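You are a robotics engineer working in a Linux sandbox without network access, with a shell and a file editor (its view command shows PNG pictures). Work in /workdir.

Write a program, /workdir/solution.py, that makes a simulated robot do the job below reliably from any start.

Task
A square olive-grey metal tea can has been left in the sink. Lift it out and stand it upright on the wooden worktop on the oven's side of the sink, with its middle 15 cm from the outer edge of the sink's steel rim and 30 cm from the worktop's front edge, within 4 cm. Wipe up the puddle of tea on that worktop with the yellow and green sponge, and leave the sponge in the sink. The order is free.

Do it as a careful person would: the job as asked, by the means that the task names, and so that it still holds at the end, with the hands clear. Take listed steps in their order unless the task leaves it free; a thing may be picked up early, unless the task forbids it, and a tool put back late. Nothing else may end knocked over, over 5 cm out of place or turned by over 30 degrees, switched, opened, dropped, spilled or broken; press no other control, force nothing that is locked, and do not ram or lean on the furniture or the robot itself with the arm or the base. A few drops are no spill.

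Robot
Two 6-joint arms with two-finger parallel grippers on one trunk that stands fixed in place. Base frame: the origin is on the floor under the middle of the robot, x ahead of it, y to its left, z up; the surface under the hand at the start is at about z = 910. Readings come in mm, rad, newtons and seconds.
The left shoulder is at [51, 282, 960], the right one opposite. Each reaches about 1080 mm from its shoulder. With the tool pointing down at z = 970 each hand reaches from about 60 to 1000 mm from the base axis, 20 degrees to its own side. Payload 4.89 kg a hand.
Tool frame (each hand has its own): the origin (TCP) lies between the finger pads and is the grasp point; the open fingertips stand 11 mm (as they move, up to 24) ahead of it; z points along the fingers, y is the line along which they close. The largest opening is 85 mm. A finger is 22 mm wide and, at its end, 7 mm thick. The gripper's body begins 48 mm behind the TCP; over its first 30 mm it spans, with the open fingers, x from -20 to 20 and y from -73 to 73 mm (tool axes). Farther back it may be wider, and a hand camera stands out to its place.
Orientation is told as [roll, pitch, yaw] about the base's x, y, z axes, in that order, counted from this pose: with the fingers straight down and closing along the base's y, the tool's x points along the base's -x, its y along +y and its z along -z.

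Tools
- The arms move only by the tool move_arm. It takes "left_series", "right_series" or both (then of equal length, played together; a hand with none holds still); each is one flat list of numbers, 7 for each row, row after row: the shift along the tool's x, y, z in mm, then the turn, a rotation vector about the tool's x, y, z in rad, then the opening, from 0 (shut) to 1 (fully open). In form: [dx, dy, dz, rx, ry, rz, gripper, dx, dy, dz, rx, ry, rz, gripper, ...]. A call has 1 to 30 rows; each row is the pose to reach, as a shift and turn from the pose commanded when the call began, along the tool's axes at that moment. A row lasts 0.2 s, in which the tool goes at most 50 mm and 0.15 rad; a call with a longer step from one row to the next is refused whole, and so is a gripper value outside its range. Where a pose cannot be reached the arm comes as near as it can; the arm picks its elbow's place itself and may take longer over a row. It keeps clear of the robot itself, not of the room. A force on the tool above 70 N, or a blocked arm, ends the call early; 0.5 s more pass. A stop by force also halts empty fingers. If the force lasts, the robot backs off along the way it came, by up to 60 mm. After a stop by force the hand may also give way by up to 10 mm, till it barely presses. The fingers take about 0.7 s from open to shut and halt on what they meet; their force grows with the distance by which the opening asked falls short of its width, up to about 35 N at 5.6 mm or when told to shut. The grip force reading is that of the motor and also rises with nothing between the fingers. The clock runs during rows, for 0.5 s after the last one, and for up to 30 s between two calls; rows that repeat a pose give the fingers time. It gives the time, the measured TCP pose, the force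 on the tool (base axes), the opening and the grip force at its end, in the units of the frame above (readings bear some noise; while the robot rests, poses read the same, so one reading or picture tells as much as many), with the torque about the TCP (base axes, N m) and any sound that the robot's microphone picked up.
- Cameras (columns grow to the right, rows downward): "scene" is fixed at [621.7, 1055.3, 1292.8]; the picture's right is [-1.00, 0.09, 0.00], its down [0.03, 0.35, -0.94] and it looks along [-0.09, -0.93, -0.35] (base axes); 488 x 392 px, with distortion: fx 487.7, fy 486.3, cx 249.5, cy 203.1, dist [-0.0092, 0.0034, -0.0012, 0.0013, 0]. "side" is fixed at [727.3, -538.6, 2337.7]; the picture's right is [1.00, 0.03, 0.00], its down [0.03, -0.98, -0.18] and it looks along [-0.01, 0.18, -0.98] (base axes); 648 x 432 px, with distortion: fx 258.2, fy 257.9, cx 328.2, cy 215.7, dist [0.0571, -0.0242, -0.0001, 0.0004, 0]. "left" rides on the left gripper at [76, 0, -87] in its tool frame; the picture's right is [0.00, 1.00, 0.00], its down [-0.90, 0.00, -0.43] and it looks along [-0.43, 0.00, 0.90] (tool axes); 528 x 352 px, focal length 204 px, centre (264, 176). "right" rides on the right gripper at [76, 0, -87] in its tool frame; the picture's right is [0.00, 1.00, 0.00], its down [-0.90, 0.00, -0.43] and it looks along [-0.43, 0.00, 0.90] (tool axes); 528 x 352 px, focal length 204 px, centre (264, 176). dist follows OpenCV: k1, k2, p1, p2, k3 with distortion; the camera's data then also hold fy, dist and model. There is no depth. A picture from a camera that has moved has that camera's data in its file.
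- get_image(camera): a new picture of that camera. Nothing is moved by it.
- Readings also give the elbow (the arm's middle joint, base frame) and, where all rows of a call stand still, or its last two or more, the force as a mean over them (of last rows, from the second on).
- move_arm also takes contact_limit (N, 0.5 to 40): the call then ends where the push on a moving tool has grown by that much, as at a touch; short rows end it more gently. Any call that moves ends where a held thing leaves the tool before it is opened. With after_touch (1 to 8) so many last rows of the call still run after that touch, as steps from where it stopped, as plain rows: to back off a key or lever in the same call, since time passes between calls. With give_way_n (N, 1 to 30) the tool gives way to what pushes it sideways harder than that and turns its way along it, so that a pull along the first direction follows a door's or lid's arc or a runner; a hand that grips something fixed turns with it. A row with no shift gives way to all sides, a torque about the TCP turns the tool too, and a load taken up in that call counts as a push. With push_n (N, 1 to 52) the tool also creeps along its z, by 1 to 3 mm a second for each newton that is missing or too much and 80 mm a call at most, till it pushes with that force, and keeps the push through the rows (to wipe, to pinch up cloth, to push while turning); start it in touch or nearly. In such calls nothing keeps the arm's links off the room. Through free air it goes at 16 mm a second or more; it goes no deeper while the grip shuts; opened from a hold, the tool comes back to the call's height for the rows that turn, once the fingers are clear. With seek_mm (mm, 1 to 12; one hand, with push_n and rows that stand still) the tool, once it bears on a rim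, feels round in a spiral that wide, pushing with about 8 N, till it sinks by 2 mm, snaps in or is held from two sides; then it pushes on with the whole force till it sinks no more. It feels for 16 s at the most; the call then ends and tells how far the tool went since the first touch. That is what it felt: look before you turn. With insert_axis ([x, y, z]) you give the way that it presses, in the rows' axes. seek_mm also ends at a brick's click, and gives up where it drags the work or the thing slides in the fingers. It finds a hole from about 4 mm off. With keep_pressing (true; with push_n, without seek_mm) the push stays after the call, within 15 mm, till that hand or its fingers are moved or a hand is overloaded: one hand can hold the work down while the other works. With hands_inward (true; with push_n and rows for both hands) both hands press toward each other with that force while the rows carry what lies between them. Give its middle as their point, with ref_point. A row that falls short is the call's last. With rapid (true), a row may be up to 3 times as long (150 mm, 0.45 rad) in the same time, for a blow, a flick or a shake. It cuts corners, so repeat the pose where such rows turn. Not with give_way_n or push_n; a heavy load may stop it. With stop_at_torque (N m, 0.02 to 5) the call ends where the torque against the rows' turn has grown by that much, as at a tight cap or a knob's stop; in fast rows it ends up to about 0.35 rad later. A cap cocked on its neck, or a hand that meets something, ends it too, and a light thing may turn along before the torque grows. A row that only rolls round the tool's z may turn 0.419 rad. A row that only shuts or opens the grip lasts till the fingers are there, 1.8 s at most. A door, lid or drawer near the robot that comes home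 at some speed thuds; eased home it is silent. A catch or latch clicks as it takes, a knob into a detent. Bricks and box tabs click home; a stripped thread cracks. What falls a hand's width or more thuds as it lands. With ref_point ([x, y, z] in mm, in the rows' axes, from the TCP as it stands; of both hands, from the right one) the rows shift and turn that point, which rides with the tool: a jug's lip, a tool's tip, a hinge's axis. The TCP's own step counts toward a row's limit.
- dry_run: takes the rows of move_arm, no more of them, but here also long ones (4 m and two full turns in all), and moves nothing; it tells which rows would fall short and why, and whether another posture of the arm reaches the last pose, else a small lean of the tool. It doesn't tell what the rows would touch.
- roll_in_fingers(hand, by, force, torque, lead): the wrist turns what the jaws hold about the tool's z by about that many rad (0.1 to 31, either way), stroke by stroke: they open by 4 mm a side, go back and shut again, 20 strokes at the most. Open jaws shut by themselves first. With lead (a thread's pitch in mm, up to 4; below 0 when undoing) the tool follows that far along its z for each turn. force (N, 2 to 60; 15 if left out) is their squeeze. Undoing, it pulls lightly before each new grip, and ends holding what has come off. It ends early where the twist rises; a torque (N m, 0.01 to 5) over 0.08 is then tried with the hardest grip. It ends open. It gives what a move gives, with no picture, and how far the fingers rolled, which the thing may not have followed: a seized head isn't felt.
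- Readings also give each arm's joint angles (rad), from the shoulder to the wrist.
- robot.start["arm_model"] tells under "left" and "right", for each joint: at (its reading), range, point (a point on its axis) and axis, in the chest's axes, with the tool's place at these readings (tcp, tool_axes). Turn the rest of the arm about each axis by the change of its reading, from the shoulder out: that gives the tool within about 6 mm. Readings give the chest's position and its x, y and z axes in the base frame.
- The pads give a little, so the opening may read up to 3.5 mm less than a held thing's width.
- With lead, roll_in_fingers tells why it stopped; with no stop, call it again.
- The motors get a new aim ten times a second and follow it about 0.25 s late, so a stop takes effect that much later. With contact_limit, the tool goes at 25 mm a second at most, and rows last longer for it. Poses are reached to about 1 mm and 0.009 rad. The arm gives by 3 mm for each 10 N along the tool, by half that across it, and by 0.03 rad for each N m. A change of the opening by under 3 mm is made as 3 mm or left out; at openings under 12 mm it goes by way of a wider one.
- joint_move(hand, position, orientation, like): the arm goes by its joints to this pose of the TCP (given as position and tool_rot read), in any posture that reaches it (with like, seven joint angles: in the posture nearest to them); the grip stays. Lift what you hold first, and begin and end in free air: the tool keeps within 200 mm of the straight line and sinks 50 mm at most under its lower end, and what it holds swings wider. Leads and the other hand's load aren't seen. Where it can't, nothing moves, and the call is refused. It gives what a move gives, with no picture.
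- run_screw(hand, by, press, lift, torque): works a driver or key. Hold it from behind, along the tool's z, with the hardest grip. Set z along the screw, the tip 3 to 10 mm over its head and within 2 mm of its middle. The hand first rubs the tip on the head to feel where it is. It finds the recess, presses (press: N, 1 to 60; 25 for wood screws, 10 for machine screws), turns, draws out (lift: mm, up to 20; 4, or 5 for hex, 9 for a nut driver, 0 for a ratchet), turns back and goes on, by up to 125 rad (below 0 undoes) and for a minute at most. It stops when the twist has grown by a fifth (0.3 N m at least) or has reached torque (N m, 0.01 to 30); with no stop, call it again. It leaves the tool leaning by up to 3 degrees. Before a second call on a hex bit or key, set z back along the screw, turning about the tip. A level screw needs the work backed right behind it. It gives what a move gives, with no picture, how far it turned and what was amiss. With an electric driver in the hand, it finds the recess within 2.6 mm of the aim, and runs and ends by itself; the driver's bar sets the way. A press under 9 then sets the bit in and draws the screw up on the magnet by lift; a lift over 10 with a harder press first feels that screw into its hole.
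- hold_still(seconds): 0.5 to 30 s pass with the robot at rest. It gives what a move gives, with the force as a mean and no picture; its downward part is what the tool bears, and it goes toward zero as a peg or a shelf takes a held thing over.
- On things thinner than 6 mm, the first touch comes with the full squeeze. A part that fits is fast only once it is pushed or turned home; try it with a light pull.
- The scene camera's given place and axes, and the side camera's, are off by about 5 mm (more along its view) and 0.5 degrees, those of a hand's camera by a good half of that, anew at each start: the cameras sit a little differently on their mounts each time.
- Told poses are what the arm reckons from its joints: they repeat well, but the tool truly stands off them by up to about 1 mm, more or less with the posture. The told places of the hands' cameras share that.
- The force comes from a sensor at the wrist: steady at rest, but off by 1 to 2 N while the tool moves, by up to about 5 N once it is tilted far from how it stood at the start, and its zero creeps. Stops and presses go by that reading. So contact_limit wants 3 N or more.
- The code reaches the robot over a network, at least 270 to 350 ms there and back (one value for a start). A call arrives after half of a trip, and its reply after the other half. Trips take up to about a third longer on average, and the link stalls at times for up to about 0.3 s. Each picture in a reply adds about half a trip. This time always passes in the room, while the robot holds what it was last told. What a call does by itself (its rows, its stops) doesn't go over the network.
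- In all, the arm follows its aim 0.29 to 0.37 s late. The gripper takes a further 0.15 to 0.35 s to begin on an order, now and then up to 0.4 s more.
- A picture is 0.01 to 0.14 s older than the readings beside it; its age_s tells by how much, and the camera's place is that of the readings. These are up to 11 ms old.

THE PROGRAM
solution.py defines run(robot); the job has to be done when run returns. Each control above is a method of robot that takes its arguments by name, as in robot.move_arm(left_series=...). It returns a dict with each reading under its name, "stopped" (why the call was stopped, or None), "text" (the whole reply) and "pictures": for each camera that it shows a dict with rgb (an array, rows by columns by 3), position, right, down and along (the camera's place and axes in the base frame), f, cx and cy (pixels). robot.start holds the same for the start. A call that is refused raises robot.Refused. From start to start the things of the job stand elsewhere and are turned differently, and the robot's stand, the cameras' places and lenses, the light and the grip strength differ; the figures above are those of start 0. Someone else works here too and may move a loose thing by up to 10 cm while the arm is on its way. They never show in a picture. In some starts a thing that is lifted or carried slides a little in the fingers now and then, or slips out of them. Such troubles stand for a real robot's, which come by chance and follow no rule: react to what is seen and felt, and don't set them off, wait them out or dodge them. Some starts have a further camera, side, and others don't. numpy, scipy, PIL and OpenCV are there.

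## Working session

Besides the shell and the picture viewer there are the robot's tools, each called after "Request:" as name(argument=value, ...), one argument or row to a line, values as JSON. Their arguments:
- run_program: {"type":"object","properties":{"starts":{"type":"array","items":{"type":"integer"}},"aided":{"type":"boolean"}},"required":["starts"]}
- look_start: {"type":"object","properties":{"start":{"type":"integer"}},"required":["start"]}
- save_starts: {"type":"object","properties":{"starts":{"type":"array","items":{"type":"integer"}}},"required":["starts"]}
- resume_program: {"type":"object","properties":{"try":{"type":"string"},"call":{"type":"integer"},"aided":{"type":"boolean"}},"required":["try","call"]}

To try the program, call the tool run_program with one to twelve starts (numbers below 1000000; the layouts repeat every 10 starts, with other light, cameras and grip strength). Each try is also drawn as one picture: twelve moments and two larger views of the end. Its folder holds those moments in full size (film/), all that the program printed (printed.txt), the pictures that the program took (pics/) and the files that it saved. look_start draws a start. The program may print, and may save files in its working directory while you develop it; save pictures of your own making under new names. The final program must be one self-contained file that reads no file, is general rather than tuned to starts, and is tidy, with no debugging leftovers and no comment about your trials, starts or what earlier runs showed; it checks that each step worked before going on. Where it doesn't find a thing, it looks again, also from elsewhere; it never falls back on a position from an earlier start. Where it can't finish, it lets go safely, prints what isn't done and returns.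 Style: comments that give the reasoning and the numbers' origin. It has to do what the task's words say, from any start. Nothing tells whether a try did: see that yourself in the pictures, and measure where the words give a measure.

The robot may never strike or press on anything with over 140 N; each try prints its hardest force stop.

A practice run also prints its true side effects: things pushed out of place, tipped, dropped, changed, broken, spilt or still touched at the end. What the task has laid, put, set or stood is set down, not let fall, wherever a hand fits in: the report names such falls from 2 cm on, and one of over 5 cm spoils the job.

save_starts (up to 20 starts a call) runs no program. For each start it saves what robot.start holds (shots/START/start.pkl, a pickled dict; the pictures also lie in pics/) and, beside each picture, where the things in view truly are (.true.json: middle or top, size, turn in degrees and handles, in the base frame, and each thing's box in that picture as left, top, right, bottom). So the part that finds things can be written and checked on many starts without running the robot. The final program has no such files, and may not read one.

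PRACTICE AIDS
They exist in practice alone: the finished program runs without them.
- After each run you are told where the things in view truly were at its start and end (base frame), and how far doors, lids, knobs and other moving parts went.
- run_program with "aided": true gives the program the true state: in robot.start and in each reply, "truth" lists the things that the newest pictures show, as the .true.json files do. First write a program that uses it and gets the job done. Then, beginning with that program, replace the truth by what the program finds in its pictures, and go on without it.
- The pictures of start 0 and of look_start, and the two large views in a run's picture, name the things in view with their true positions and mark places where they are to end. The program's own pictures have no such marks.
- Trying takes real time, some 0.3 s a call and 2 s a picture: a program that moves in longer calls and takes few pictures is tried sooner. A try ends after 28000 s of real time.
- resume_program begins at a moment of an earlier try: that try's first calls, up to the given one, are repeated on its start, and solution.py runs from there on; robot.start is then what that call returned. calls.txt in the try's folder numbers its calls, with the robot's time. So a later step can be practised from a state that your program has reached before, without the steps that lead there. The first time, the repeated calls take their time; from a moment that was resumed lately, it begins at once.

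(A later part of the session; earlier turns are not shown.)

Request:
run_program(
  starts=[1,13,27],
  aided=true,
)

```text
start 1: the program ran to its end; ended at 329 s after 120 calls; force stops 0; side effects: none; picture: runs/019_start1/film.png
truly, at the start (base frame, mm): olive tea tin middle [636.0, 400.0, 787.0], turned 111.0 degrees; right kitchen unit worktop top [688.0, -547.0, 910.0], turned -90.0 degrees; sponge middle [660.0, -503.0, 926.0]; sink bowl inside top [693.0, 350.0, 740.0], turned -90.0 degrees; tap spout middle [850.0, 350.0, 1182.0], turned to 0.0 degrees (shut 0.0, open 60.0); tea towel middle [550.0, -681.0, 913.0], its own corners [[717.0, -795.0, 911.0], [715.0, -791.0, 913.0], [709.0, -792.0, 914.0], [704.0, -792.0, 916.0]], 26% lying open; oven mode dial middle [365.0, -145.0, 806.0], turned to 0.0 degrees (shut 0.0, open 270.0); tap lever middle [928.0, 291.0, 982.0], turned to -0.0 degrees (shut 0.0, open 40.0)
truly, at the end (base frame, mm): olive tea tin middle [680.0, -69.0, 957.0], turned 134.0 degrees; right kitchen unit worktop top [688.0, -547.0, 910.0], turned -90.0 degrees; sponge middle [634.0, 234.0, 756.0]; sink bowl inside top [693.0, 350.0, 740.0], turned -90.0 degrees; oven temperature dial middle [365.0, -485.0, 806.0], turned to 0.0 degrees (shut 0.0, open 260.0); tea towel middle [550.0, -681.0, 913.0], its own corners [[717.0, -795.0, 911.0], [715.0, -791.0, 913.0], [709.0, -792.0, 914.0], [704.0, -792.0, 916.0]], 26% lying open
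truly, parts that move: tap spout turns from 0 (shut) to 60 (open) degrees: 0 at the start, 0 to 0 on the way, 0 at the end; oven mode dial turns from 0 (shut) to 270 (open) degrees: 0 at the start, 0 to 0 on the way, 0 at the end; tap lever turns from 0 (shut) to 40 (open) degrees: -0 at the start, -0 to -0 on the way, -0 at the end; oven door turns from 0 (shut) to 88 (open) degrees: -0 at the start, -0 to -0 on the way, -0 at the end; oven temperature dial turns from 0 (shut) to 260 (open) degrees: 0 at the start, 0 to 0 on the way, 0 at the end
The can isn't as it was expected: planning anew.
DROP at [ -86. -235. 1062.] -> [-55.  51. 778.] {'tilt': 89}
Trouble: the left hand has lost what it held
believed upside down 180
The can isn't as it was expected: planning anew.
The job is done.
calls 120 t 328.6 cpu 102 wipes 1 goal [680. -67. 910.] sinkq 0.29

start 13: the program ran to its end; ended at 692 s after 255 calls; force stops 0; side effects: none; picture: runs/019_start13/film.png
truly, at the start (base frame, mm): olive tea tin middle [632.0, 286.0, 787.0], turned 116.0 degrees; right kitchen unit worktop top [688.0, -447.0, 910.0], turned -90.0 degrees; sponge middle [617.0, -351.0, 926.0]; sink bowl inside top [693.0, 450.0, 740.0], turned -90.0 degrees; tap spout middle [850.0, 450.0, 1182.0], turned to 0.0 degrees (shut 0.0, open 60.0); tap lever middle [928.0, 390.0, 982.0], turned to -0.0 degrees (shut 0.0, open 40.0)
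truly, at the end (base frame, mm): olive tea tin middle [678.0, 32.0, 957.0], turned 150.0 degrees; right kitchen unit worktop top [688.0, -447.0, 910.0], turned -90.0 degrees; sponge middle [631.0, 532.0, 756.0]; sink bowl inside top [693.0, 450.0, 740.0], turned -90.0 degrees; tea towel middle [550.0, -582.0, 913.0], its own corners [[717.0, -696.0, 911.0], [715.0, -691.0, 913.0], [708.0, -692.0, 914.0], [704.0, -692.0, 916.0]], 26% lying open; oven temperature dial middle [365.0, -385.0, 806.0], turned to 0.0 degrees (shut 0.0, open 260.0)
truly, parts that move: tap spout turns from 0 (shut) to 60 (open) degrees: 0 at the start, 0 to 0 on the way, 0 at the end; tap lever turns from 0 (shut) to 40 (open) degrees: -0 at the start, -0 to -0 on the way, -0 at the end; oven mode dial turns from 0 (shut) to 270 (open) degrees: 0 at the start, 0 to 0 on the way, 0 at the end; oven door turns from 0 (shut) to 88 (open) degrees: -0 at the start, -0 to -0 on the way, -0 at the end; oven temperature dial turns from 0 (shut) to 260 (open) degrees: 0 at the start, 0 to 0 on the way, 0 at the end
The can isn't as it was expected: planning anew.
DROP at [ -34. -269. 1055.] -> [118. -44. 781.] {'tilt': 92}
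Trouble: the left hand has lost what it held
Trouble: neither hand could get at the can
The can isn't as it was expected: planning anew.
The can isn't as it was expected: planning anew.
The can isn't as it was expected: planning anew.
The can isn't as it was expected: planning anew.
Trouble: the can seems to be elsewhere at each look
The can isn't as it was expected: planning anew.
The can isn't as it was expected: planning anew.
The can isn't as it was expected: planning anew.
The can isn't as it was expected: planning anew.
Trouble: the can seems to be elsewhere at each look
The can isn't as it was expected: planning anew.
The can isn't as it was expected: planning anew.
The can isn't as it was expected: planning anew.
The can isn't as it was expected: planning anew.
Trouble: the can seems to be elsewhere at each look
believed upside down 179
Trouble: the right hand has lost what it held
Trouble: the left hand has lost what it held
The job is done.
calls 255 t 691.3 cpu 167 wipes 1 goal [678.  32. 910.] sinkq 0.26

start 27: the program ran to its end; ended at 257 s after 118 calls; force stops 0; side effects: olive tin tipped; olive tin is still touched; picture: runs/019_start27/film.png
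truly, at the start (base frame, mm): olive tea tin middle [685.0, 298.0, 787.0], turned -74.0 degrees; right kitchen unit worktop top [638.0, -597.0, 910.0], turned -90.0 degrees; sponge middle [593.0, -551.0, 926.0]; sink bowl inside top [643.0, 300.0, 740.0], turned -90.0 degrees; tap spout middle [800.0, 300.0, 1182.0], turned to 0.0 degrees (shut 0.0, open 60.0); oven mode dial middle [315.0, -195.0, 806.0], turned to 0.0 degrees (shut 0.0, open 270.0); oven temperature dial middle [315.0, -535.0, 806.0], turned to 0.0 degrees (shut 0.0, open 260.0); tea towel middle [500.0, -731.0, 913.0], its own corners [[667.0, -846.0, 911.0], [665.0, -841.0, 913.0], [659.0, -842.0, 914.0], [654.0, -842.0, 916.0]], 26% lying open
truly, at the end (base frame, mm): olive tea tin middle [628.0, -117.0, 966.0], turned -60.0 degrees; right kitchen unit worktop top [638.0, -597.0, 910.0], turned -90.0 degrees; sponge middle [581.0, 181.0, 756.0]; sink bowl inside top [643.0, 300.0, 740.0], turned -90.0 degrees; oven mode dial middle [315.0, -195.0, 806.0], turned to 0.0 degrees (shut 0.0, open 270.0); oven temperature dial middle [315.0, -535.0, 806.0], turned to 0.0 degrees (shut 0.0, open 260.0); tea towel middle [500.0, -731.0, 913.0], its own corners [[667.0, -846.0, 911.0], [665.0, -841.0, 913.0], [659.0, -842.0, 914.0], [654.0, -842.0, 916.0]], 26% lying open
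truly, parts that move: tap spout turns from 0 (shut) to 60 (open) degrees: 0 at the start, 0 to 0 on the way, 0 at the end; oven mode dial turns from 0 (shut) to 270 (open) degrees: 0 at the start, 0 to 0 on the way, 0 at the end; oven temperature dial turns from 0 (shut) to 260 (open) degrees: 0 at the start, 0 to 0 on the way, 0 at the end; tap lever turns from 0 (shut) to 40 (open) degrees: -0 at the start, -0 to -0 on the way, -0 at the end; oven door turns from 0 (shut) to 88 (open) degrees: -0 at the start, -0 to -0 on the way, -0 at the end
t': 89}
Trouble: the left hand has lost what it held
The can isn't as it was expected: planning anew.
Trouble: the left hand didn't get where it was sent
Trouble: the left hand didn't get where it was sent
Trouble: the left hand didn't get where it was sent
Trouble: the left hand didn't get where it was sent
Trouble: the left hand didn't get where it was sent
Trouble: the left hand didn't get where it was sent
Trouble: the left hand didn't get where it was sent
Trouble: the left hand didn't get where it was sent
Trouble: the left hand didn't get where it was sent
Trouble: the left hand didn't get where it was sent
Trouble: the left hand didn't get where it was sent
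Trouble: the left hand didn't get where it was sent
Trouble: the left hand didn't get where it was sent
Trouble: the left hand didn't get where it was sent
Trouble: the left hand didn't get where it was sent
Trouble: the left hand didn't get where it was sent
Trouble: the left hand didn't get where it was sent
Trouble: the left hand didn't get where it was sent
Trouble: the left hand didn't get where it was sent
Trouble: the left hand didn't get where it was sent
Trouble: the left hand didn't get where it was sent
Trouble: the left hand didn't get where it was sent
Trouble: the left hand didn't get where it was sent
Trouble: the left hand didn't get where it was sent
Trouble: the left hand didn't get where it was sent
Trouble: the left hand didn't get where it was sent
Trouble: the left hand didn't get where it was sent
Trouble: the left hand didn't get where it was sent
Trouble: the left hand didn't get where it was sent
Trouble: the left hand didn't get where it was sent
Trouble: the left hand didn't get where it was sent
Trouble: the left hand didn't get where it was sent
Trouble: the left hand didn't get where it was sent
Trouble: the left hand didn't get where it was sent
Trouble: the left hand didn't get where it was sent
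Trouble: the left hand didn't get where it was sent
Trouble: the left hand didn't get where it was sent
Trouble: the left hand didn't get where it was sent
Trouble: the left hand didn't get where it was sent
Trouble: the left hand didn't get where it was sent
Trouble: the left hand didn't get where it was sent
Trouble: the left hand didn't get where it was sent
Trouble: the left hand didn't get where it was sent
Trouble: the left hand didn't get where it was sent
Not done: standing the can in its place.
calls 118 t 256.9 cpu 35 wipes 1 goal [ 630. -119.  910.] sinkq 0.27
```

```bash
cd /workdir/runs; awk '/lost what/{f=1} f' 019_start27/log.txt | grep -v get_image | head -44 | cut -c1-200; tail -8 019_start27/log.txt | cut -c1-160; sed -n '60,66p' 019_start27/calls.txt | cut -c1-300
```

```text
Trouble: the left hand has lost what it held
  #47 t125.5 left 1r [649.8, 77.1, 1039.3] [-0.002, -0.354, 0.263] F [0.3, 0.7, -0.3] w 85.2 0.1  
  #48 t127.7 left 6r [628.3, 71.4, 1101.0] [-0.002, -0.354, 0.263] F [0.6, 0.8, -0.6] w 85.2 0.1  
  #49 t129.7 left 5r [606.0, 52.9, 1050.7] [0.005, 0.0, 0.499] F [0.5, 0.2, 0.5] w 85.2 0.1  
  #51 t133.2 left 10r [606.2, 101.3, 1050.1] [-0.005, 0.004, -0.497] F [0.1, -0.1, -0.3] w 85.2 0.2  
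SIGHT can q0.48 ([692.4, 259.4, 779.0], 204, 90) view 11
  #53 t140.9 left 10r [695.2, 260.5, 856.6] [0.002, -0.344, 0.41] F [-0.1, 0.4, -0.2] w 85.2 0.2  
SIGHT can q0.41 ([691.8, 260.2, 779.0], 209, 90) view 12
The can isn't as it was expected: planning anew.
  #55 t144.6 left 2r [694.1, 261.7, 856.4] [-0.002, -0.349, 0.513] F [0.3, 0.5, -0.5] w 85.2 0.1  
SIGHT can q0.49 ([693.0, 259.1, 779.0], 205, 90) view 13
  #57 t148.0 left 3r [700.9, 262.4, 843.1] [0.0, -0.347, 0.435] F [0.3, 0.6, 0.0] w 85.2 0.0  
  #58 t151.4 left 12r [715.7, 269.9, 796.2] [-0.002, -0.349, 0.435] F [-0.1, 0.5, 0.1] w 85.2 0.1  
  #59 t153.0 left 1r [715.6, 269.9, 796.4] [-0.002, -0.349, 0.435] F [-0.1, 1.0, 0.8] w 75.2 22.1  
  #60 t155.2 left 6r [715.8, 269.9, 845.8] [-0.002, -0.349, 0.435] F [0.3, 1.0, -2.3] w 75.2 22.2  
  #61 t158.9 left 13r [620.5, 121.9, 1050.7] [0.002, -0.349, 0.477] F [0.1, 0.6, -1.6] w 75.2 22.0  
  #62 t162.1 left 11r [444.8, -27.3, 1016.1] [0.002, -0.347, 0.52] F [0.6, 1.1, -2.0] w 75.2 22.4  
  #63 t166.0 left 17r [445.0, -27.3, 967.0] [0.002, -0.347, 0.52] F [0.4, 0.8, -1.6] w 75.2 21.7 stopped in row 15 (left hand): the force on the tool changed by as much as was asked; the commanded pos
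  #64 t167.6 left 1r [444.3, -26.9, 966.7] [0.002, -0.347, 0.52] F [0.3, 0.6, -0.1] w 85.2 0.1  
  #65 t169.8 left 6r [425.1, -38.0, 1028.1] [0.002, -0.347, 0.529] F [0.4, 0.4, -0.9] w 85.2 0.1  
SIGHT can q0.39 ([422.2, -39.0, 949.0], 210, 90) view 14
  #67 t174.1 left 9r [472.3, -9.6, 1022.1] [-0.004, 0.522, 0.53] F [0.4, -0.4, 0.5] w 85.2 0.0  
SIGHT can q0.38 ([426.0, -37.2, 949.0], 209, 90) view 15
  #69 t177.6 left 3r [469.4, -12.3, 1009.5] [-0.004, 0.522, 0.512] F [0.3, 0.1, 0.4] w 85.2 0.1  
  #70 t180.7 left 11r [448.1, -24.4, 966.2] [-0.004, 0.522, 0.512] F [0.9, -0.5, 1.4] w 85.2 0.0  
  #71 t182.5 left 1r [448.2, -24.4, 966.3] [-0.003, 0.524, 0.513] F [1.4, -0.4, 1.9] w 75.2 21.4  
  #72 t184.7 left 6r [448.0, -24.4, 1016.0] [0.002, 0.524, 0.515] F [0.4, -0.1, -1.1] w 75.2 21.8  
  #73 t188.3 left 13r [571.9, -76.5, 1084.5] [0.004, -0.263, 0.513] F [0.1, 0.7, -2.3] w 75.2 21.9  
  #74 t191.9 left 13r [613.4, -125.6, 1033.7] [0.009, -1.028, 0.513] F [-1.2, 1.9, -2.3] w 75.2 22.3  
  #75 t195.1 left 17r [613.2, -126.0, 996.7] [0.011, -1.026, 0.513] F [-0.4, 1.1, -2.2] w 75.2 22.0  
Trouble: the left hand didn't get where it was sent
  #76 t196.7 left 11r [613.2, -126.0, 996.8] [0.011, -1.026, 0.513] F [-0.5, 1.3, -2.1] w 75.2 21.5  
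Trouble: the left hand didn't get where it was sent
  #77 t198.2 left 11r [613.2, -126.0, 996.8] [0.011, -1.026, 0.513] F [-0.3, 1.3, -2.1] w 75.2 22.0  
Trouble: the left hand didn't get where it was sent
  #78 t199.6 left 5r [613.2, -126.0, 996.8] [0.011, -1.026, 0.513] F [-0.4, 1.2, -2.3] w 75.2 21.6  
Trouble: the left hand didn't get where it was sent
  #79 t201.2 left 11r [613.2, -126.0, 996.8] [0.011, -1.026, 0.513] F [-0.4, 1.1, -2.2] w 75.2 21.7  
Trouble: the left hand didn't get where it was sent
  #80 t202.6 left 11r [613.2, -126.0, 996.8] [0.011, -1.026, 0.513] F [-0.4, 1.3, -2.2] w 75.2 21.4  
Trouble: the left hand didn't get where it was sent
  #81 t204.0 left 5r [613.2, -126.0, 996.8] [0.011, -1.026, 0.513] F [-0.3, 1.3, -2.1] w 75.2 21.6  
Trouble: the left hand didn't get where it was sent
  #82 t205.3 left 5r [613.2, -126.0, 996.8] [0.011, -1.026, 0.513] F [-0.4, 1.1, -2.0] w 75.2 22.2  
Trouble: the left hand didn't get where it was sent
  #116 t254.1 left 5r [613.4, -126.3, 996.0] [0.011, -1.026, 0.513] F [-0.4, 0.9, -2.0] w 75.2 21.5  
Trouble: the left hand didn't get where it was sent
  #117 t255.4 left 5r [613.5, -126.3, 996.0] [0.009, -1.026, 0.513] F [-0.4, 0.9, -2.2] w 75.2 22.1  
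Trouble: the left hand didn't get where it was sent
  #118 t256.9 left 5r [613.5, -126.3, 996.0] [0.011, -1.026, 0.513] F [-0.4, 1.0, -2.2] w 75.2 22.0  
Trouble: the left hand didn't get where it was sent
Not done: standing the can in its place.
60 155.2 s move_arm
61 158.9 s move_arm
62 162.1 s move_arm
63 166.0 s move_arm
64 167.6 s move_arm
65 169.8 s move_arm
66 170.1 s get_image
```

View /workdir/runs/019_start27/film.png

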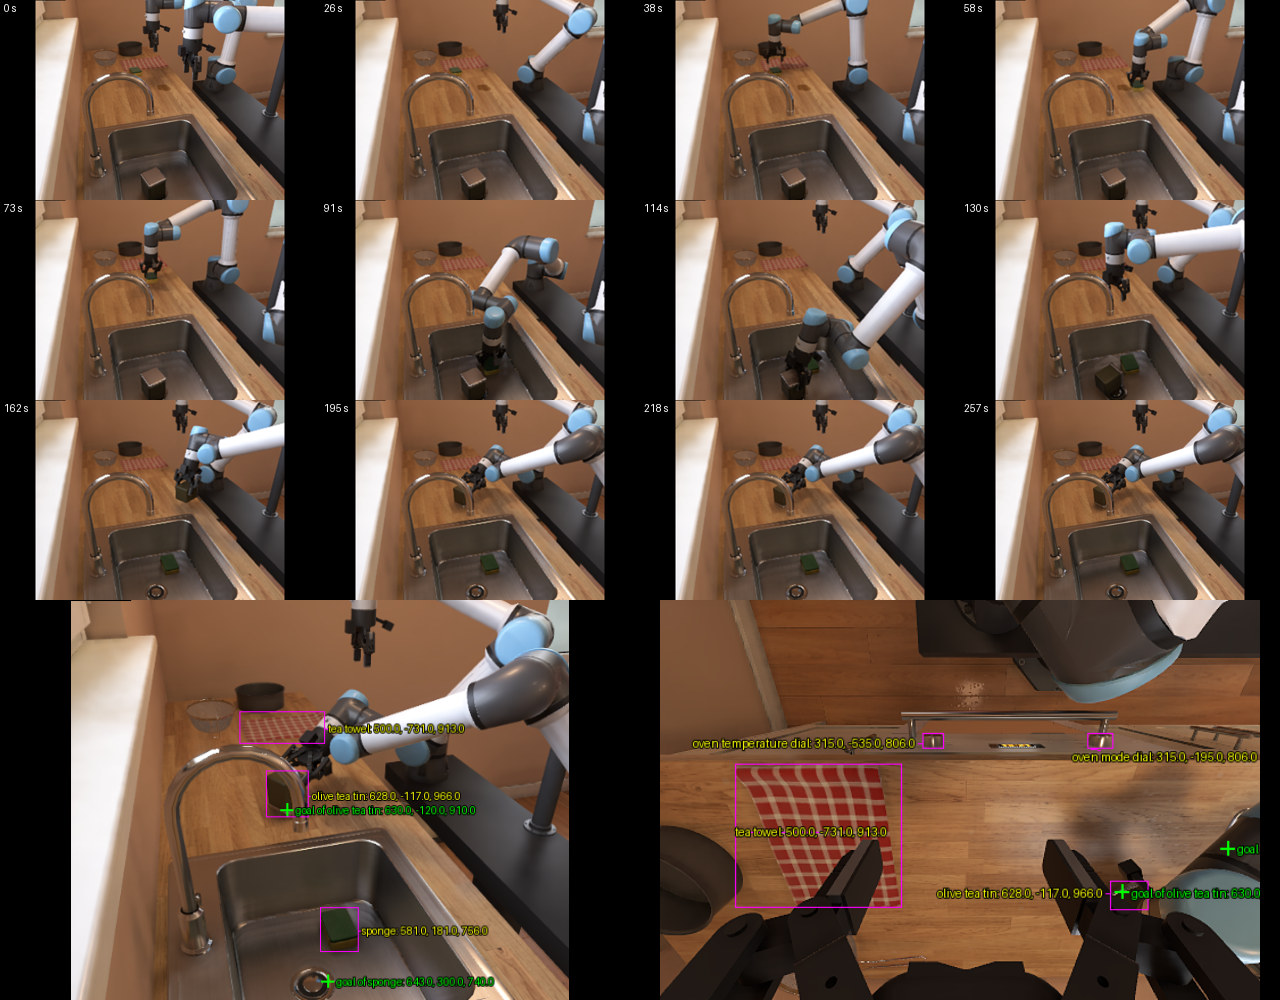

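```bash
cd /workdir/dev && ls && wc -l p*.py && cat build.sh && cat p0*.py p1*.py
```

```text
base.py
build.sh
c.png
c2.png
canset.pkl
crop.py
data.py
fake.py
feat.npy
m0.png
m1.png
m2.png
m3.png
m4.png
mkset.py
mont.py
o.txt
o1.py
o2.py
o3.py
o4.py
o5.py
o6.py
o_a.txt
o_b.txt
p0.py
p1.py
p2.py
p3.py
p4.py
p5.py
pl.py
rows.pkl
sab.py
sab2.py
sab3.py
sheet.py
sol.py
summ.py
t_all.py
t_ba.py
t_blk.py
t_blk2.py
t_can.py
t_can2.py
t_can3.py
t_can4.py
t_crop.py
t_feat.py
t_feat2.py
t_fp.py
t_front.py
t_hov.py
t_ik.py
t_lay.py
t_ly.py
t_ly2.py
t_mount.py
t_mount2.py
t_sink.py
t_sp.py
t_tea.py
t_tea2.py
t_true.py
t_ud.py
ud.pkl
util.py
v1
v2
wrap.py
   88 p0.py
  127 p1.py
  145 p2.py
  210 p3.py
  222 p4.py
  447 p5.py
   12 pl.py
 1251 total
#!/bin/sh
cd /workdir/dev; cat $(ls p[0-9].py) > sol.py
if [ "$1" = dev ]; then cat sol.py wrap.py > ../solution.py; elif [ "$1" = final ]; then grep -v '#DEV' sol.py > ../solution.py; fi
"""Wipe up the tea, leave the sponge in the sink, and stand the tea can on the worktop.

The sponge goes first, because it may lie where the can is to stand and the can would be in the
way of the wiping. Everything is placed relative to the sink, which is found in the pictures.
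Every step starts from a fresh look, is checked afterwards and is repeated if it didn't work. A thing
that slips is looked for and taken again, and a can that has toppled is tipped back onto its foot.

Lengths are mm and angles rad. A pose is [x, y, z, roll, pitch, yaw] as the robot tells it, except
that yaw runs on past half a turn, so that it also says which way round the wrist is wound.
"""
import collections
import heapq
import itertools

import cv2
import numpy as np
from scipy import ndimage
from scipy.spatial.distance import cdist
from scipy.spatial.transform import Rotation

# The kitchen, measured in pictures. x and y count from the middle of the sink's bowl, x toward
# the wall and y to the left; the oven is on the right.
WORKTOP_Z = 910.0
RIM_Z = 912.0
FLOOR_Z = 740.0                     # of the bowl
MOUTH = np.array([185.0, 230.0])    # half sizes of the bowl at the rim ...
BOTTOM = np.array([173.0, 218.0])   # ... and at its floor
BOWL_CORNER = 50.0                  # radius
RIM_FRONT = -223.0
RIM_SIDE = 270.0
WALL_X = 295.0
CLEAR_X = -370.0                    # ahead of the worktop and the handles under it
SPOUT_X, TAP_X, SPOUT_Z, BOW_Z = 45.0, 235.0, 1117.0, 1171.0   # the tap is a bow on two uprights

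# The things: half sizes.
CAN = np.array([39.0, 39.0, 47.5])
SPONGE = np.array([45.0, 30.0, 16.0])
UPRIGHT, LYING, UPSIDE_DOWN = 0.0, np.pi / 2, np.pi     # tilts; the can may land in any after a slip

# The task: from the rim's outer edge and from the worktop's front edge.
GOAL_FROM_RIM = 150.0
GOAL_FROM_FRONT = 300.0

OPEN = 85.0                         # the largest opening
TOOL_DOWN = np.diag([-1.0, 1.0, -1.0])
HANDS = ("right", "left")


class Trouble(Exception):
    """A step went wrong in a way that a fresh look and another attempt may mend."""


def axes_of(poses):
    """The tool's axes (columns, base frame) for one pose or an array of them."""
    return Rotation.from_euler("xyz", np.asarray(poses)[..., 3:]).as_matrix() @ TOOL_DOWN


def turn_z(angles):
    """Rotation matrices about the vertical."""
    return Rotation.from_rotvec(np.multiply.outer(angles, [0.0, 0.0, 1.0])).as_matrix()


def turn_y(angle):
    return Rotation.from_rotvec([0.0, angle, 0.0]).as_matrix()


def wrapped(angle, period=2 * np.pi):
    return (angle + period / 2) % period - period / 2


def grid(*values):
    """All combinations of the given values, one to a row."""
    return np.stack(np.meshgrid(*values, indexing="ij"), -1).reshape(-1, len(values)).astype(float)


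def shifted(pose, shift):
    return np.asarray(pose) + np.r_[shift, 0.0, 0.0, 0.0]


def climb(score, start, steps, rounds):
    """Maximise score(rows of parameters) on ever finer grids round the start."""
    best, steps = np.array(start, float), np.array(steps, float)
    offsets = grid(*[np.arange(-2, 3)] * len(best))
    for _ in range(rounds):
        trials = best + offsets * steps
        scores = score(trials)
        best, steps = trials[np.argmax(scores)], steps / 2
    return best, scores.max()


# ---------------------------------------------------------------- the room and the arms as shapes

class Kitchen:
    """Where the fixed furniture is, given the bowl's middle and the worktop's direction."""

    def __init__(self, x, y, yaw):
        self.origin, self.yaw, self.turn = np.array([x, y, 0.0]), yaw, turn_z(yaw)

    def to_base(self, points):
        return np.asarray(points, float) @ self.turn.T + self.origin

    def to_local(self, points):
        return (np.asarray(points, float) - self.origin) @ self.turn

    @staticmethod
    def inside_bowl(local):
        """Level distance from the bowl's wall (or, higher up, its mouth); negative outside."""
        height = np.clip((local[..., 2:] - FLOOR_Z) / (RIM_Z - FLOOR_Z), 0, 1)
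        beyond = np.abs(local[..., :2]) - (BOTTOM + height * (MOUTH - BOTTOM) - BOWL_CORNER)
        return (BOWL_CORNER - np.linalg.norm(np.maximum(beyond, 0), axis=-1)
                - np.minimum(beyond.max(-1), 0))

    def surface_under(self, point):
        return FLOOR_Z if self.inside_bowl(self.to_local(point)) > 0 else WORKTOP_Z

    def in_sight(self, eye, points):
        """Whether the counter leaves the points open to view: those in the bowl through its mouth."""
        eye, points = self.to_local(eye), self.to_local(points)
        depth = RIM_Z - points[..., 2:]
        share = np.clip(depth / np.maximum(eye[2] - points[..., 2:], 1), 0, 1)
        return (depth[..., 0] < 5) | (self.inside_bowl(points + share * (eye - points)) > 3)

    def surfaces(self, step):
        """Spots where a thing can rest: on the bowl's floor, round the sink and on the oven's side."""
        floor = grid(np.arange(-MOUTH[0], MOUTH[0], step), np.arange(-MOUTH[1], MOUTH[1], step), [FLOOR_Z])
        top = grid(np.arange(-300, WALL_X - 25, step), np.arange(-1100, RIM_SIDE + 60, step), [WORKTOP_Z])
        return self.to_base(np.r_[floor[self.inside_bowl(floor) > 25], top[self.inside_bowl(top) < 0]])

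    def distance(self, points):
        """Distance from the counter with its bowl, the wall, the window sill and the tap."""
        local = self.to_local(points)
        x, y, z = np.moveaxis(local, -1, 0)
        inside = self.inside_bowl(local)
        beside = np.maximum.reduce([inside, CLEAR_X - x, 0 * x])
        counter = np.where(z < RIM_Z, np.minimum(np.maximum(inside, CLEAR_X - x), z - FLOOR_Z),
                           np.hypot(beside, z - RIM_Z))
        sill = np.hypot(np.maximum(WALL_X - 110 - x, 0), np.maximum(1290 - z, 0))
        middle, radius = (SPOUT_X + TAP_X) / 2, (TAP_X - SPOUT_X) / 2
        bow = np.where(z > BOW_Z, np.abs(np.hypot(x - middle, z - BOW_Z) - radius),
                       np.minimum(np.hypot(x - SPOUT_X, np.maximum(SPOUT_Z + 13 - z, 0)),
                                  np.abs(x - TAP_X)))
        tap = np.hypot(bow, y) - 13                 # the tube's radius
        # The tap's foot and its lever, which stands up to 75 mm to the right, as one block.
        lever = np.linalg.norm([x - TAP_X, y - np.clip(y, -55, 0), np.maximum(z - 1045, 0)], axis=0) - 27
        return np.minimum.reduce([counter, WALL_X - x, sill, tap, lever])


def fingertip(width):
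    """How far the fingertips stand ahead of the TCP: 11 mm when open, 24 when shut."""
    return 24 - 13 * (width / OPEN) ** 2


def hand_balls(width):
    """The gripper and the wrist's last link as balls: rows of x, y, z (tool axes) and radius."""
    half, tip = width / 2, fingertip(width)
    finger = [(x, half + 4, tip - back, 6) for x in (-6, 6) for back in (5, 16, 27)]
    finger += [(0, half + 11, tip - 42, 15), (0, half / 2 + 33, -55, 20), (0, 50, -72, 23), (0, 22, -68, 22)]
    body = [(0, 0, z, 42) for z in (-115, -145, -175, -205, -235, -260)]
    camera = [(80, 0, -98, 22), (55, 0, -110, 14), (-42, 0, -100, 25)]
    return np.array(finger + [(x, -y, z, r) for x, y, z, r in finger] + body + camera, float)


def box_balls(centre, turn, half):
    """A box as balls about 26 mm apart (base frame)."""
    lines = [np.linspace(13 - h, h - 13, max(1, round(h / 13))) for h in half]
    centres = grid(*lines) @ turn.T + centre
    return np.c_[centres, np.full(len(centres), 16.0)]


class ArmShape:
    """Closed-form posture of one arm (elbow up, as it starts) and the balls that it fills."""

    # Link lengths as robot.start["arm_model"] gives them.
    UPPER, FORE, WRIST, TOOL, OFFSET = 425.0, 392.0, 100.0, 242.0, 134.0
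    ROLL_RANGE = 3.0                # the last joint ends at 3.054

    def __init__(self, start, hand):
        self.base = np.add(start["chest position"], start["arm_model"][hand]["point"][0])
        self.side = -1.0 if hand == "left" else 1.0     # the wrist is offset toward the other arm
        self.padding = 0.0                              # added to the links' radii

    def heading(self, point):
        """Direction of the arm's plane when the wrist is over this point."""
        x, y = np.moveaxis(np.asarray(point)[..., :2] - self.base[:2], -1, 0)
        return np.arctan2(y, x) - self.side * np.arcsin(self.OFFSET / np.maximum(np.hypot(x, y), self.OFFSET))

    def solve(self, poses, axes):
        """For rows of poses: mm to spare before the arm's limits, and balls along its links."""
        along = axes[:, :, 2]
        wrist = poses[:, :3] - self.TOOL * along
        heading = self.heading(wrist)
        out = np.c_[np.cos(heading), np.sin(heading), 0 * heading]
        across = np.c_[-out[:, 1], out[:, 0], 0 * heading]
        link = np.cross(along, across)
        link /= np.linalg.norm(link, axis=1, keepdims=True)
        knuckle = wrist - self.WRIST * link
        ahead, up = ((knuckle - self.base) * out).sum(1), knuckle[:, 2] - self.base[2]
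        span = np.hypot(ahead, up)
        rise = np.arctan2(up, ahead) + np.arccos(np.clip(
            (span ** 2 + self.UPPER ** 2 - self.FORE ** 2) / (2 * span * self.UPPER), -1, 1))
        elbow = self.base + self.UPPER * (np.cos(rise)[:, None] * out + np.outer(np.sin(rise), [0, 0, 1]))
        offset = self.side * self.OFFSET * across
        roll = np.arctan2((axes[:, :, 1] * -link).sum(1), (axes[:, :, 0] * -link).sum(1))
        wound = poses[:, 5] - heading
        roll = wound + wrapped(roll - wound)
        # 7 mm short of full stretch the elbow still has 15 degrees. The limits are known better than
        # the room is, so a mm of reach counts double, and a rad of the last joint as 200 mm.
        spare = np.minimum.reduce([2 * (self.UPPER + self.FORE - 7 - span), ahead - 40,
                                   200 * (self.ROLL_RANGE - np.abs(roll))])
        # The radii have 10 mm added, as the wrist's sensor feels no touch of the links. The forearm's
        # end, which comes nearest to the rim when the hand is in the bowl, reaches 70 mm from its axis.
        chains = [(wrist, knuckle, 3, 55), (knuckle, knuckle - offset * 1.3, 5, 80),
                  (knuckle - offset, elbow, 9, 70), (elbow + offset, self.base + offset, 7, 75)]
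        centres = np.concatenate([np.linspace(a, b, n, axis=1) for a, b, n, _ in chains], 1)
        return spare, centres, np.concatenate([[r] * n for _, _, n, r in chains]) + self.padding
```

```bash
cd /workdir/dev && cat p4*.py
```

```text
# ---------------------------------------------------------------------------------------- moving

CAMERA = np.array([76.0, 0.0, -87.0])       # on the hand, in tool axes; then its right, down and view
CAMERA_AXES = np.array([[0, 1, 0], [-0.902, 0, -0.431], [-0.431, 0, 0.902]]).T
NOTHING = np.zeros((0, 4))                  # as a list of balls
HOVER = 65.0    # the last look before a grasp is from this far back along the fingers
LIFT = 50.0     # a thing is lifted and lowered straight for this far: more than it can slide in the pads


def backed_off(poses, by):
    """The poses drawn back along the fingers."""
    poses = np.array(poses, float)
    poses[..., :3] -= by * axes_of(poses)[..., 2]
    return poses


def pose_distance(a, b):
    """How far apart poses are, with 100 mm (about the camera's arm) for each rad."""
    return np.linalg.norm((a - b) * [1, 1, 1, 100, 100, 100], axis=-1)


class Arm:
    """One arm: knows its pose, opening and load, finds free ways and moves along them."""

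    MARGIN = 25.0       # kept from everything on the way: covers errors of the model and of tracking

    def __init__(self, robot, hand):
        self.robot, self.hand, self.shape = robot, hand, ArmShape(robot.start, hand)
        self.reply = robot.start
        self.pose = self.told = np.r_[self.reading("position"), self.reading("tool_rot")]
        self.opening = OPEN
        self.load = NOTHING     # balls of what it holds, in tool axes
        self.kitchen = None
        self.mount = mount_error(View(robot.start["pictures"][hand]), self.told, self.reading("width"))

    def reading(self, name):
        return self.reply[f"{self.hand}_{name}"]

    def view(self, picture=None):
        picture = picture or self.robot.get_image(camera=self.hand)["pictures"][self.hand]
        view = View(picture, self.told, self.reading("width"), self.mount)
        view.hide(self.load[:, :3] @ axes_of(self.told).T + self.told[:3], 35)
        return view

    def room(self, poses, things=NOTHING, load=None, low=False):
        """For each pose, the mm to spare toward furniture, things (balls) and the arm's limits.

        In a low pose the fingertips are meant to be near a surface, so they count as 22 mm higher.
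        """
        poses = np.atleast_2d(poses)
        axes = axes_of(poses)
        spare, centres, radii = self.shape.solve(poses, axes)
        load = self.load if load is None else load
        if len(load):       # it is carried over the counter only, never over the floor
            spare = np.minimum(spare, self.kitchen.to_local(poses[:, :3])[:, 0] - RIM_FRONT + 85)
        balls = np.r_[hand_balls(OPEN), load]
        of_hand = balls[:, :3] @ axes.transpose(0, 2, 1) + poses[:, None, :3]
        of_hand[:, balls[:, 2] > -20, 2] += 22 * low
        of_hand[:, len(balls) - len(load):, 2] -= 15    # with the margin, as far as a load can slide down
        centres, radii = np.concatenate([centres, of_hand], 1), np.r_[radii, balls[:, 3]]
        gaps = self.kitchen.distance(centres)
        if len(things):
            apart = cdist(centres.reshape(-1, 3), things[:, :3]) - things[:, 3]
            gaps = np.minimum(gaps, apart.min(1).reshape(gaps.shape))
        return np.minimum(spare, (gaps - radii).min(1))

    def route(self, start, end, things, load=None):
        """A short free way of straight legs, as its corners; None if none is found."""
        ends = np.array([start, end])
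        room_at_ends = self.room(ends, things, load)

        def fit(poses):
            # An end that lies in a tight place asks for less room near it.
            needed = (room_at_ends - 2 + 0.12 * pose_distance(poses[:, None], ends)).min(1)
            return self.room(poses, things, load) >= np.minimum(needed, self.MARGIN)

        def free(a, b):
            poses = np.linspace(a, b, int(pose_distance(a, b) / 12) + 2)
            return fit(poses[::4]).all() and fit(poses).all()

        if free(start, end):
            return [end]
        # Corners to choose from lie round the ends and the middle, mostly above them and toward the
        # robot. Their orientations lie between those of the ends, so a level load stays level.
        steps = grid((-220, -140, -70, -25, 0, 40), (-140, -60, 0, 60, 140), (-60, 0, 60, 120, 180, 230))
        shares = grid((0, 0.5, 1), (0, 0.5, 1))
        middles = start + np.repeat(shares, 3, axis=1) * (end - start)
        nodes = (middles[:, None] + np.c_[steps, 0 * steps]).reshape(-1, 6)
        nodes = np.unique(np.round(nodes[fit(nodes)], 3), axis=0)
        nodes = np.r_[ends, nodes[np.random.default_rng(0).permutation(len(nodes))[:500]]]
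        # Best-first search; a leg is only tested when its turn comes. Each corner costs like 60 mm.
        to_end = 1.5 * pose_distance(nodes, end)
        queue, came_from = [(0.0, 0.0, 0, None)], {}
        for _ in range(6000):
            while queue and queue[0][2] in came_from:
                heapq.heappop(queue)
            if not queue:
                break
            _, cost, node, before = heapq.heappop(queue)
            if before is not None and not free(nodes[before], nodes[node]):
                continue
            came_from[node] = before
            if node == 1:
                corners = [end]
                while node != 0:
                    node = came_from[node]
                    if node != 0 and not free(nodes[came_from[node]], corners[0]):
                        corners.insert(0, nodes[node])
                return corners
            legs = pose_distance(nodes, nodes[node])
            for k in {1, *np.argsort(legs)[:120]} - came_from.keys():
                heapq.heappush(queue, (cost + legs[k] + 60 + to_end[k], cost + legs[k] + 60, k, node))
        return None

    def line(self, target, speed=180.0, **options):
        """Go straight to the pose. Gives True if a contact_limit among the options ended the move."""
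        start = self.pose
        # Rows last 0.2 s and may turn 0.15 rad; a load is turned at half that rate.
        turn = np.linalg.norm(target[3:] - start[3:]) / (0.07 if len(self.load) else 0.12)
        count = int(max(np.linalg.norm(target[:3] - start[:3]) / (0.2 * speed), turn)) + 1
        # Half steps at both ends ease the start and the stop.
        shares = np.r_[np.arange(0.5, count), count] / count
        poses = start + shares[:, None] * (target - start)
        for part in np.array_split(poses, len(poses) // 24 + 1):     # so under half a turn a call
            axes = axes_of(self.pose)
            rows = np.c_[(part[:, :3] - self.pose[:3]) @ axes,
                         Rotation.from_matrix(axes.T @ axes_of(part)).as_rotvec(),
                         np.full(len(part), self.opening / OPEN)]
            if self.play(rows, part[-1], **options):
                return True
        if pose_distance(self.told, target) > 8:
            raise Trouble(f"the {self.hand} hand didn't get where it was sent")
        return False

    def play(self, rows, aim, **options):
        before, width = self.pose, self.reading("width")
        self.reply = self.robot.move_arm(**{f"{self.hand}_series": np.ravel(rows).tolist()}, **options)
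        self.told = np.r_[self.reading("position"), self.reading("tool_rot")]
        stopped = self.reply["stopped"] or ""
        if stopped:     # somewhere between the two poses
            aim = min(np.linspace(before, aim, 20), key=lambda pose: pose_distance(
                pose, np.r_[self.told[:5], pose[5] + wrapped(self.told[5] - pose[5])]))
        self.told[5] = aim[5] + wrapped(self.told[5] - aim[5])
        # Rows count from the commanded pose, which isn't told: it is the aim, unless the arm fell short.
        off = stopped or pose_distance(self.told, aim) > 4
        self.pose = self.told.copy() if off else aim + 0.3 * (self.told - aim)
        if len(self.load):
            if self.reading("width") < width - 1.5:     # the fingers are closing: see where they end
                self.reply = self.robot.hold_still(seconds=1.0)
            if "left the tool" in stopped or not self.holds():
                self.load = NOTHING
                raise Trouble(f"the {self.hand} hand has lost what it held")
        if "blocked" in stopped:        # so that the next plan keeps farther off
            self.shape.padding += 10
        if stopped and "as much as was asked" not in stopped:
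            raise Trouble(stopped)
        return bool(stopped)

    def holds(self):
        # The pinched sponge pushes back with about 6 N, where empty fingers read under 3.
        return self.reading("grasp_force") > 3.5

    def grip(self, opening):
        self.opening = opening
        self.play([0, 0, 0, 0, 0, 0, opening / OPEN], self.pose)

    def first_reached(self, poses, costs, things, speed=180.0):
        """Go to the cheapest of the poses that has a free way to it; False if none has."""
        for pose in poses[np.argsort(costs)[:6]]:
            corners = self.route(self.pose, pose, things)
            if corners is not None:
                for corner in corners:
                    self.line(corner, speed)
                return True
        return False

    def travel(self, target, things, speed=180.0):
        if not self.first_reached(target[None], [0], things, speed):
            raise Trouble(f"no free way for the {self.hand} hand")

    def touch_down(self, z):
        """Lower till something bears, which should be with the TCP at this height or, if a load slid, above."""
        for _ in range(4):
            before = self.pose[2]
            if not self.line(np.r_[self.pose[:2], z - 12, self.pose[3:]], 20, contact_limit=3.5):
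                break
            # The force reading wanders on the move: a touch well above z counts when it comes again.
            if self.pose[2] < z + 6 or self.pose[2] > before - 5:
                return
        raise Trouble(f"the {self.hand} hand felt nothing under it")

    def let_go(self):
        """Open and draw back: along the fingers if there is room for it, else straight up."""
        self.load = NOTHING
        self.grip(OPEN)
        ways = np.array([backed_off(self.pose, HOVER), shifted(self.pose, [0, 0, HOVER]), self.pose])
        self.line(ways[np.argmax(np.minimum(self.room(ways), 5))], 80)

    def look_at(self, point, distance, yaw, things, across=0.0):
        """A view of the point from about this distance and heading, or None if the arm can't get one.

        With across, the point is put that far off the picture's middle (a tangent), beside a load.
        """
        lean = (0.0,) if len(self.load) else np.radians([-30, -15, 0, 15])
        choices = grid(distance * np.array([0.85, 1, 1.2]), lean, np.radians(np.arange(-90, 91, 15)),
                       (-2 * np.pi, 0, 2 * np.pi))
        poses = np.zeros((len(choices), 6))
        poses[:, 3:5] = self.pose[3:5] if len(self.load) else 0
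        poses[:, 4] += choices[:, 1]
        poses[:, 5] = self.kitchen.yaw + yaw + choices[:, 2] + choices[:, 3]
        # A little above the picture's middle, since the fingers fill its lower corners.
        ray = CAMERA_AXES @ [across, -0.1, 1] / np.hypot(across, 1)
        poses[:, :3] = point - np.einsum("nij,nj->ni", axes_of(poses), CAMERA + choices[:, :1] * ray)
        costs = np.abs(choices[:, 0] / distance - 1) + np.abs(choices[:, 1]) + np.abs(choices[:, 2])
        fits = self.room(poses, things) > self.MARGIN
        return self.view() if self.first_reached(poses[fits], costs[fits], things) else None

    def park(self, things):
        """Draw back to the arm's own side, in front of the counter, out of the other arm's way."""
        self.travel(np.array([300, -480 * self.shape.side, 1200, 0, 0, 0.0]), things)
```

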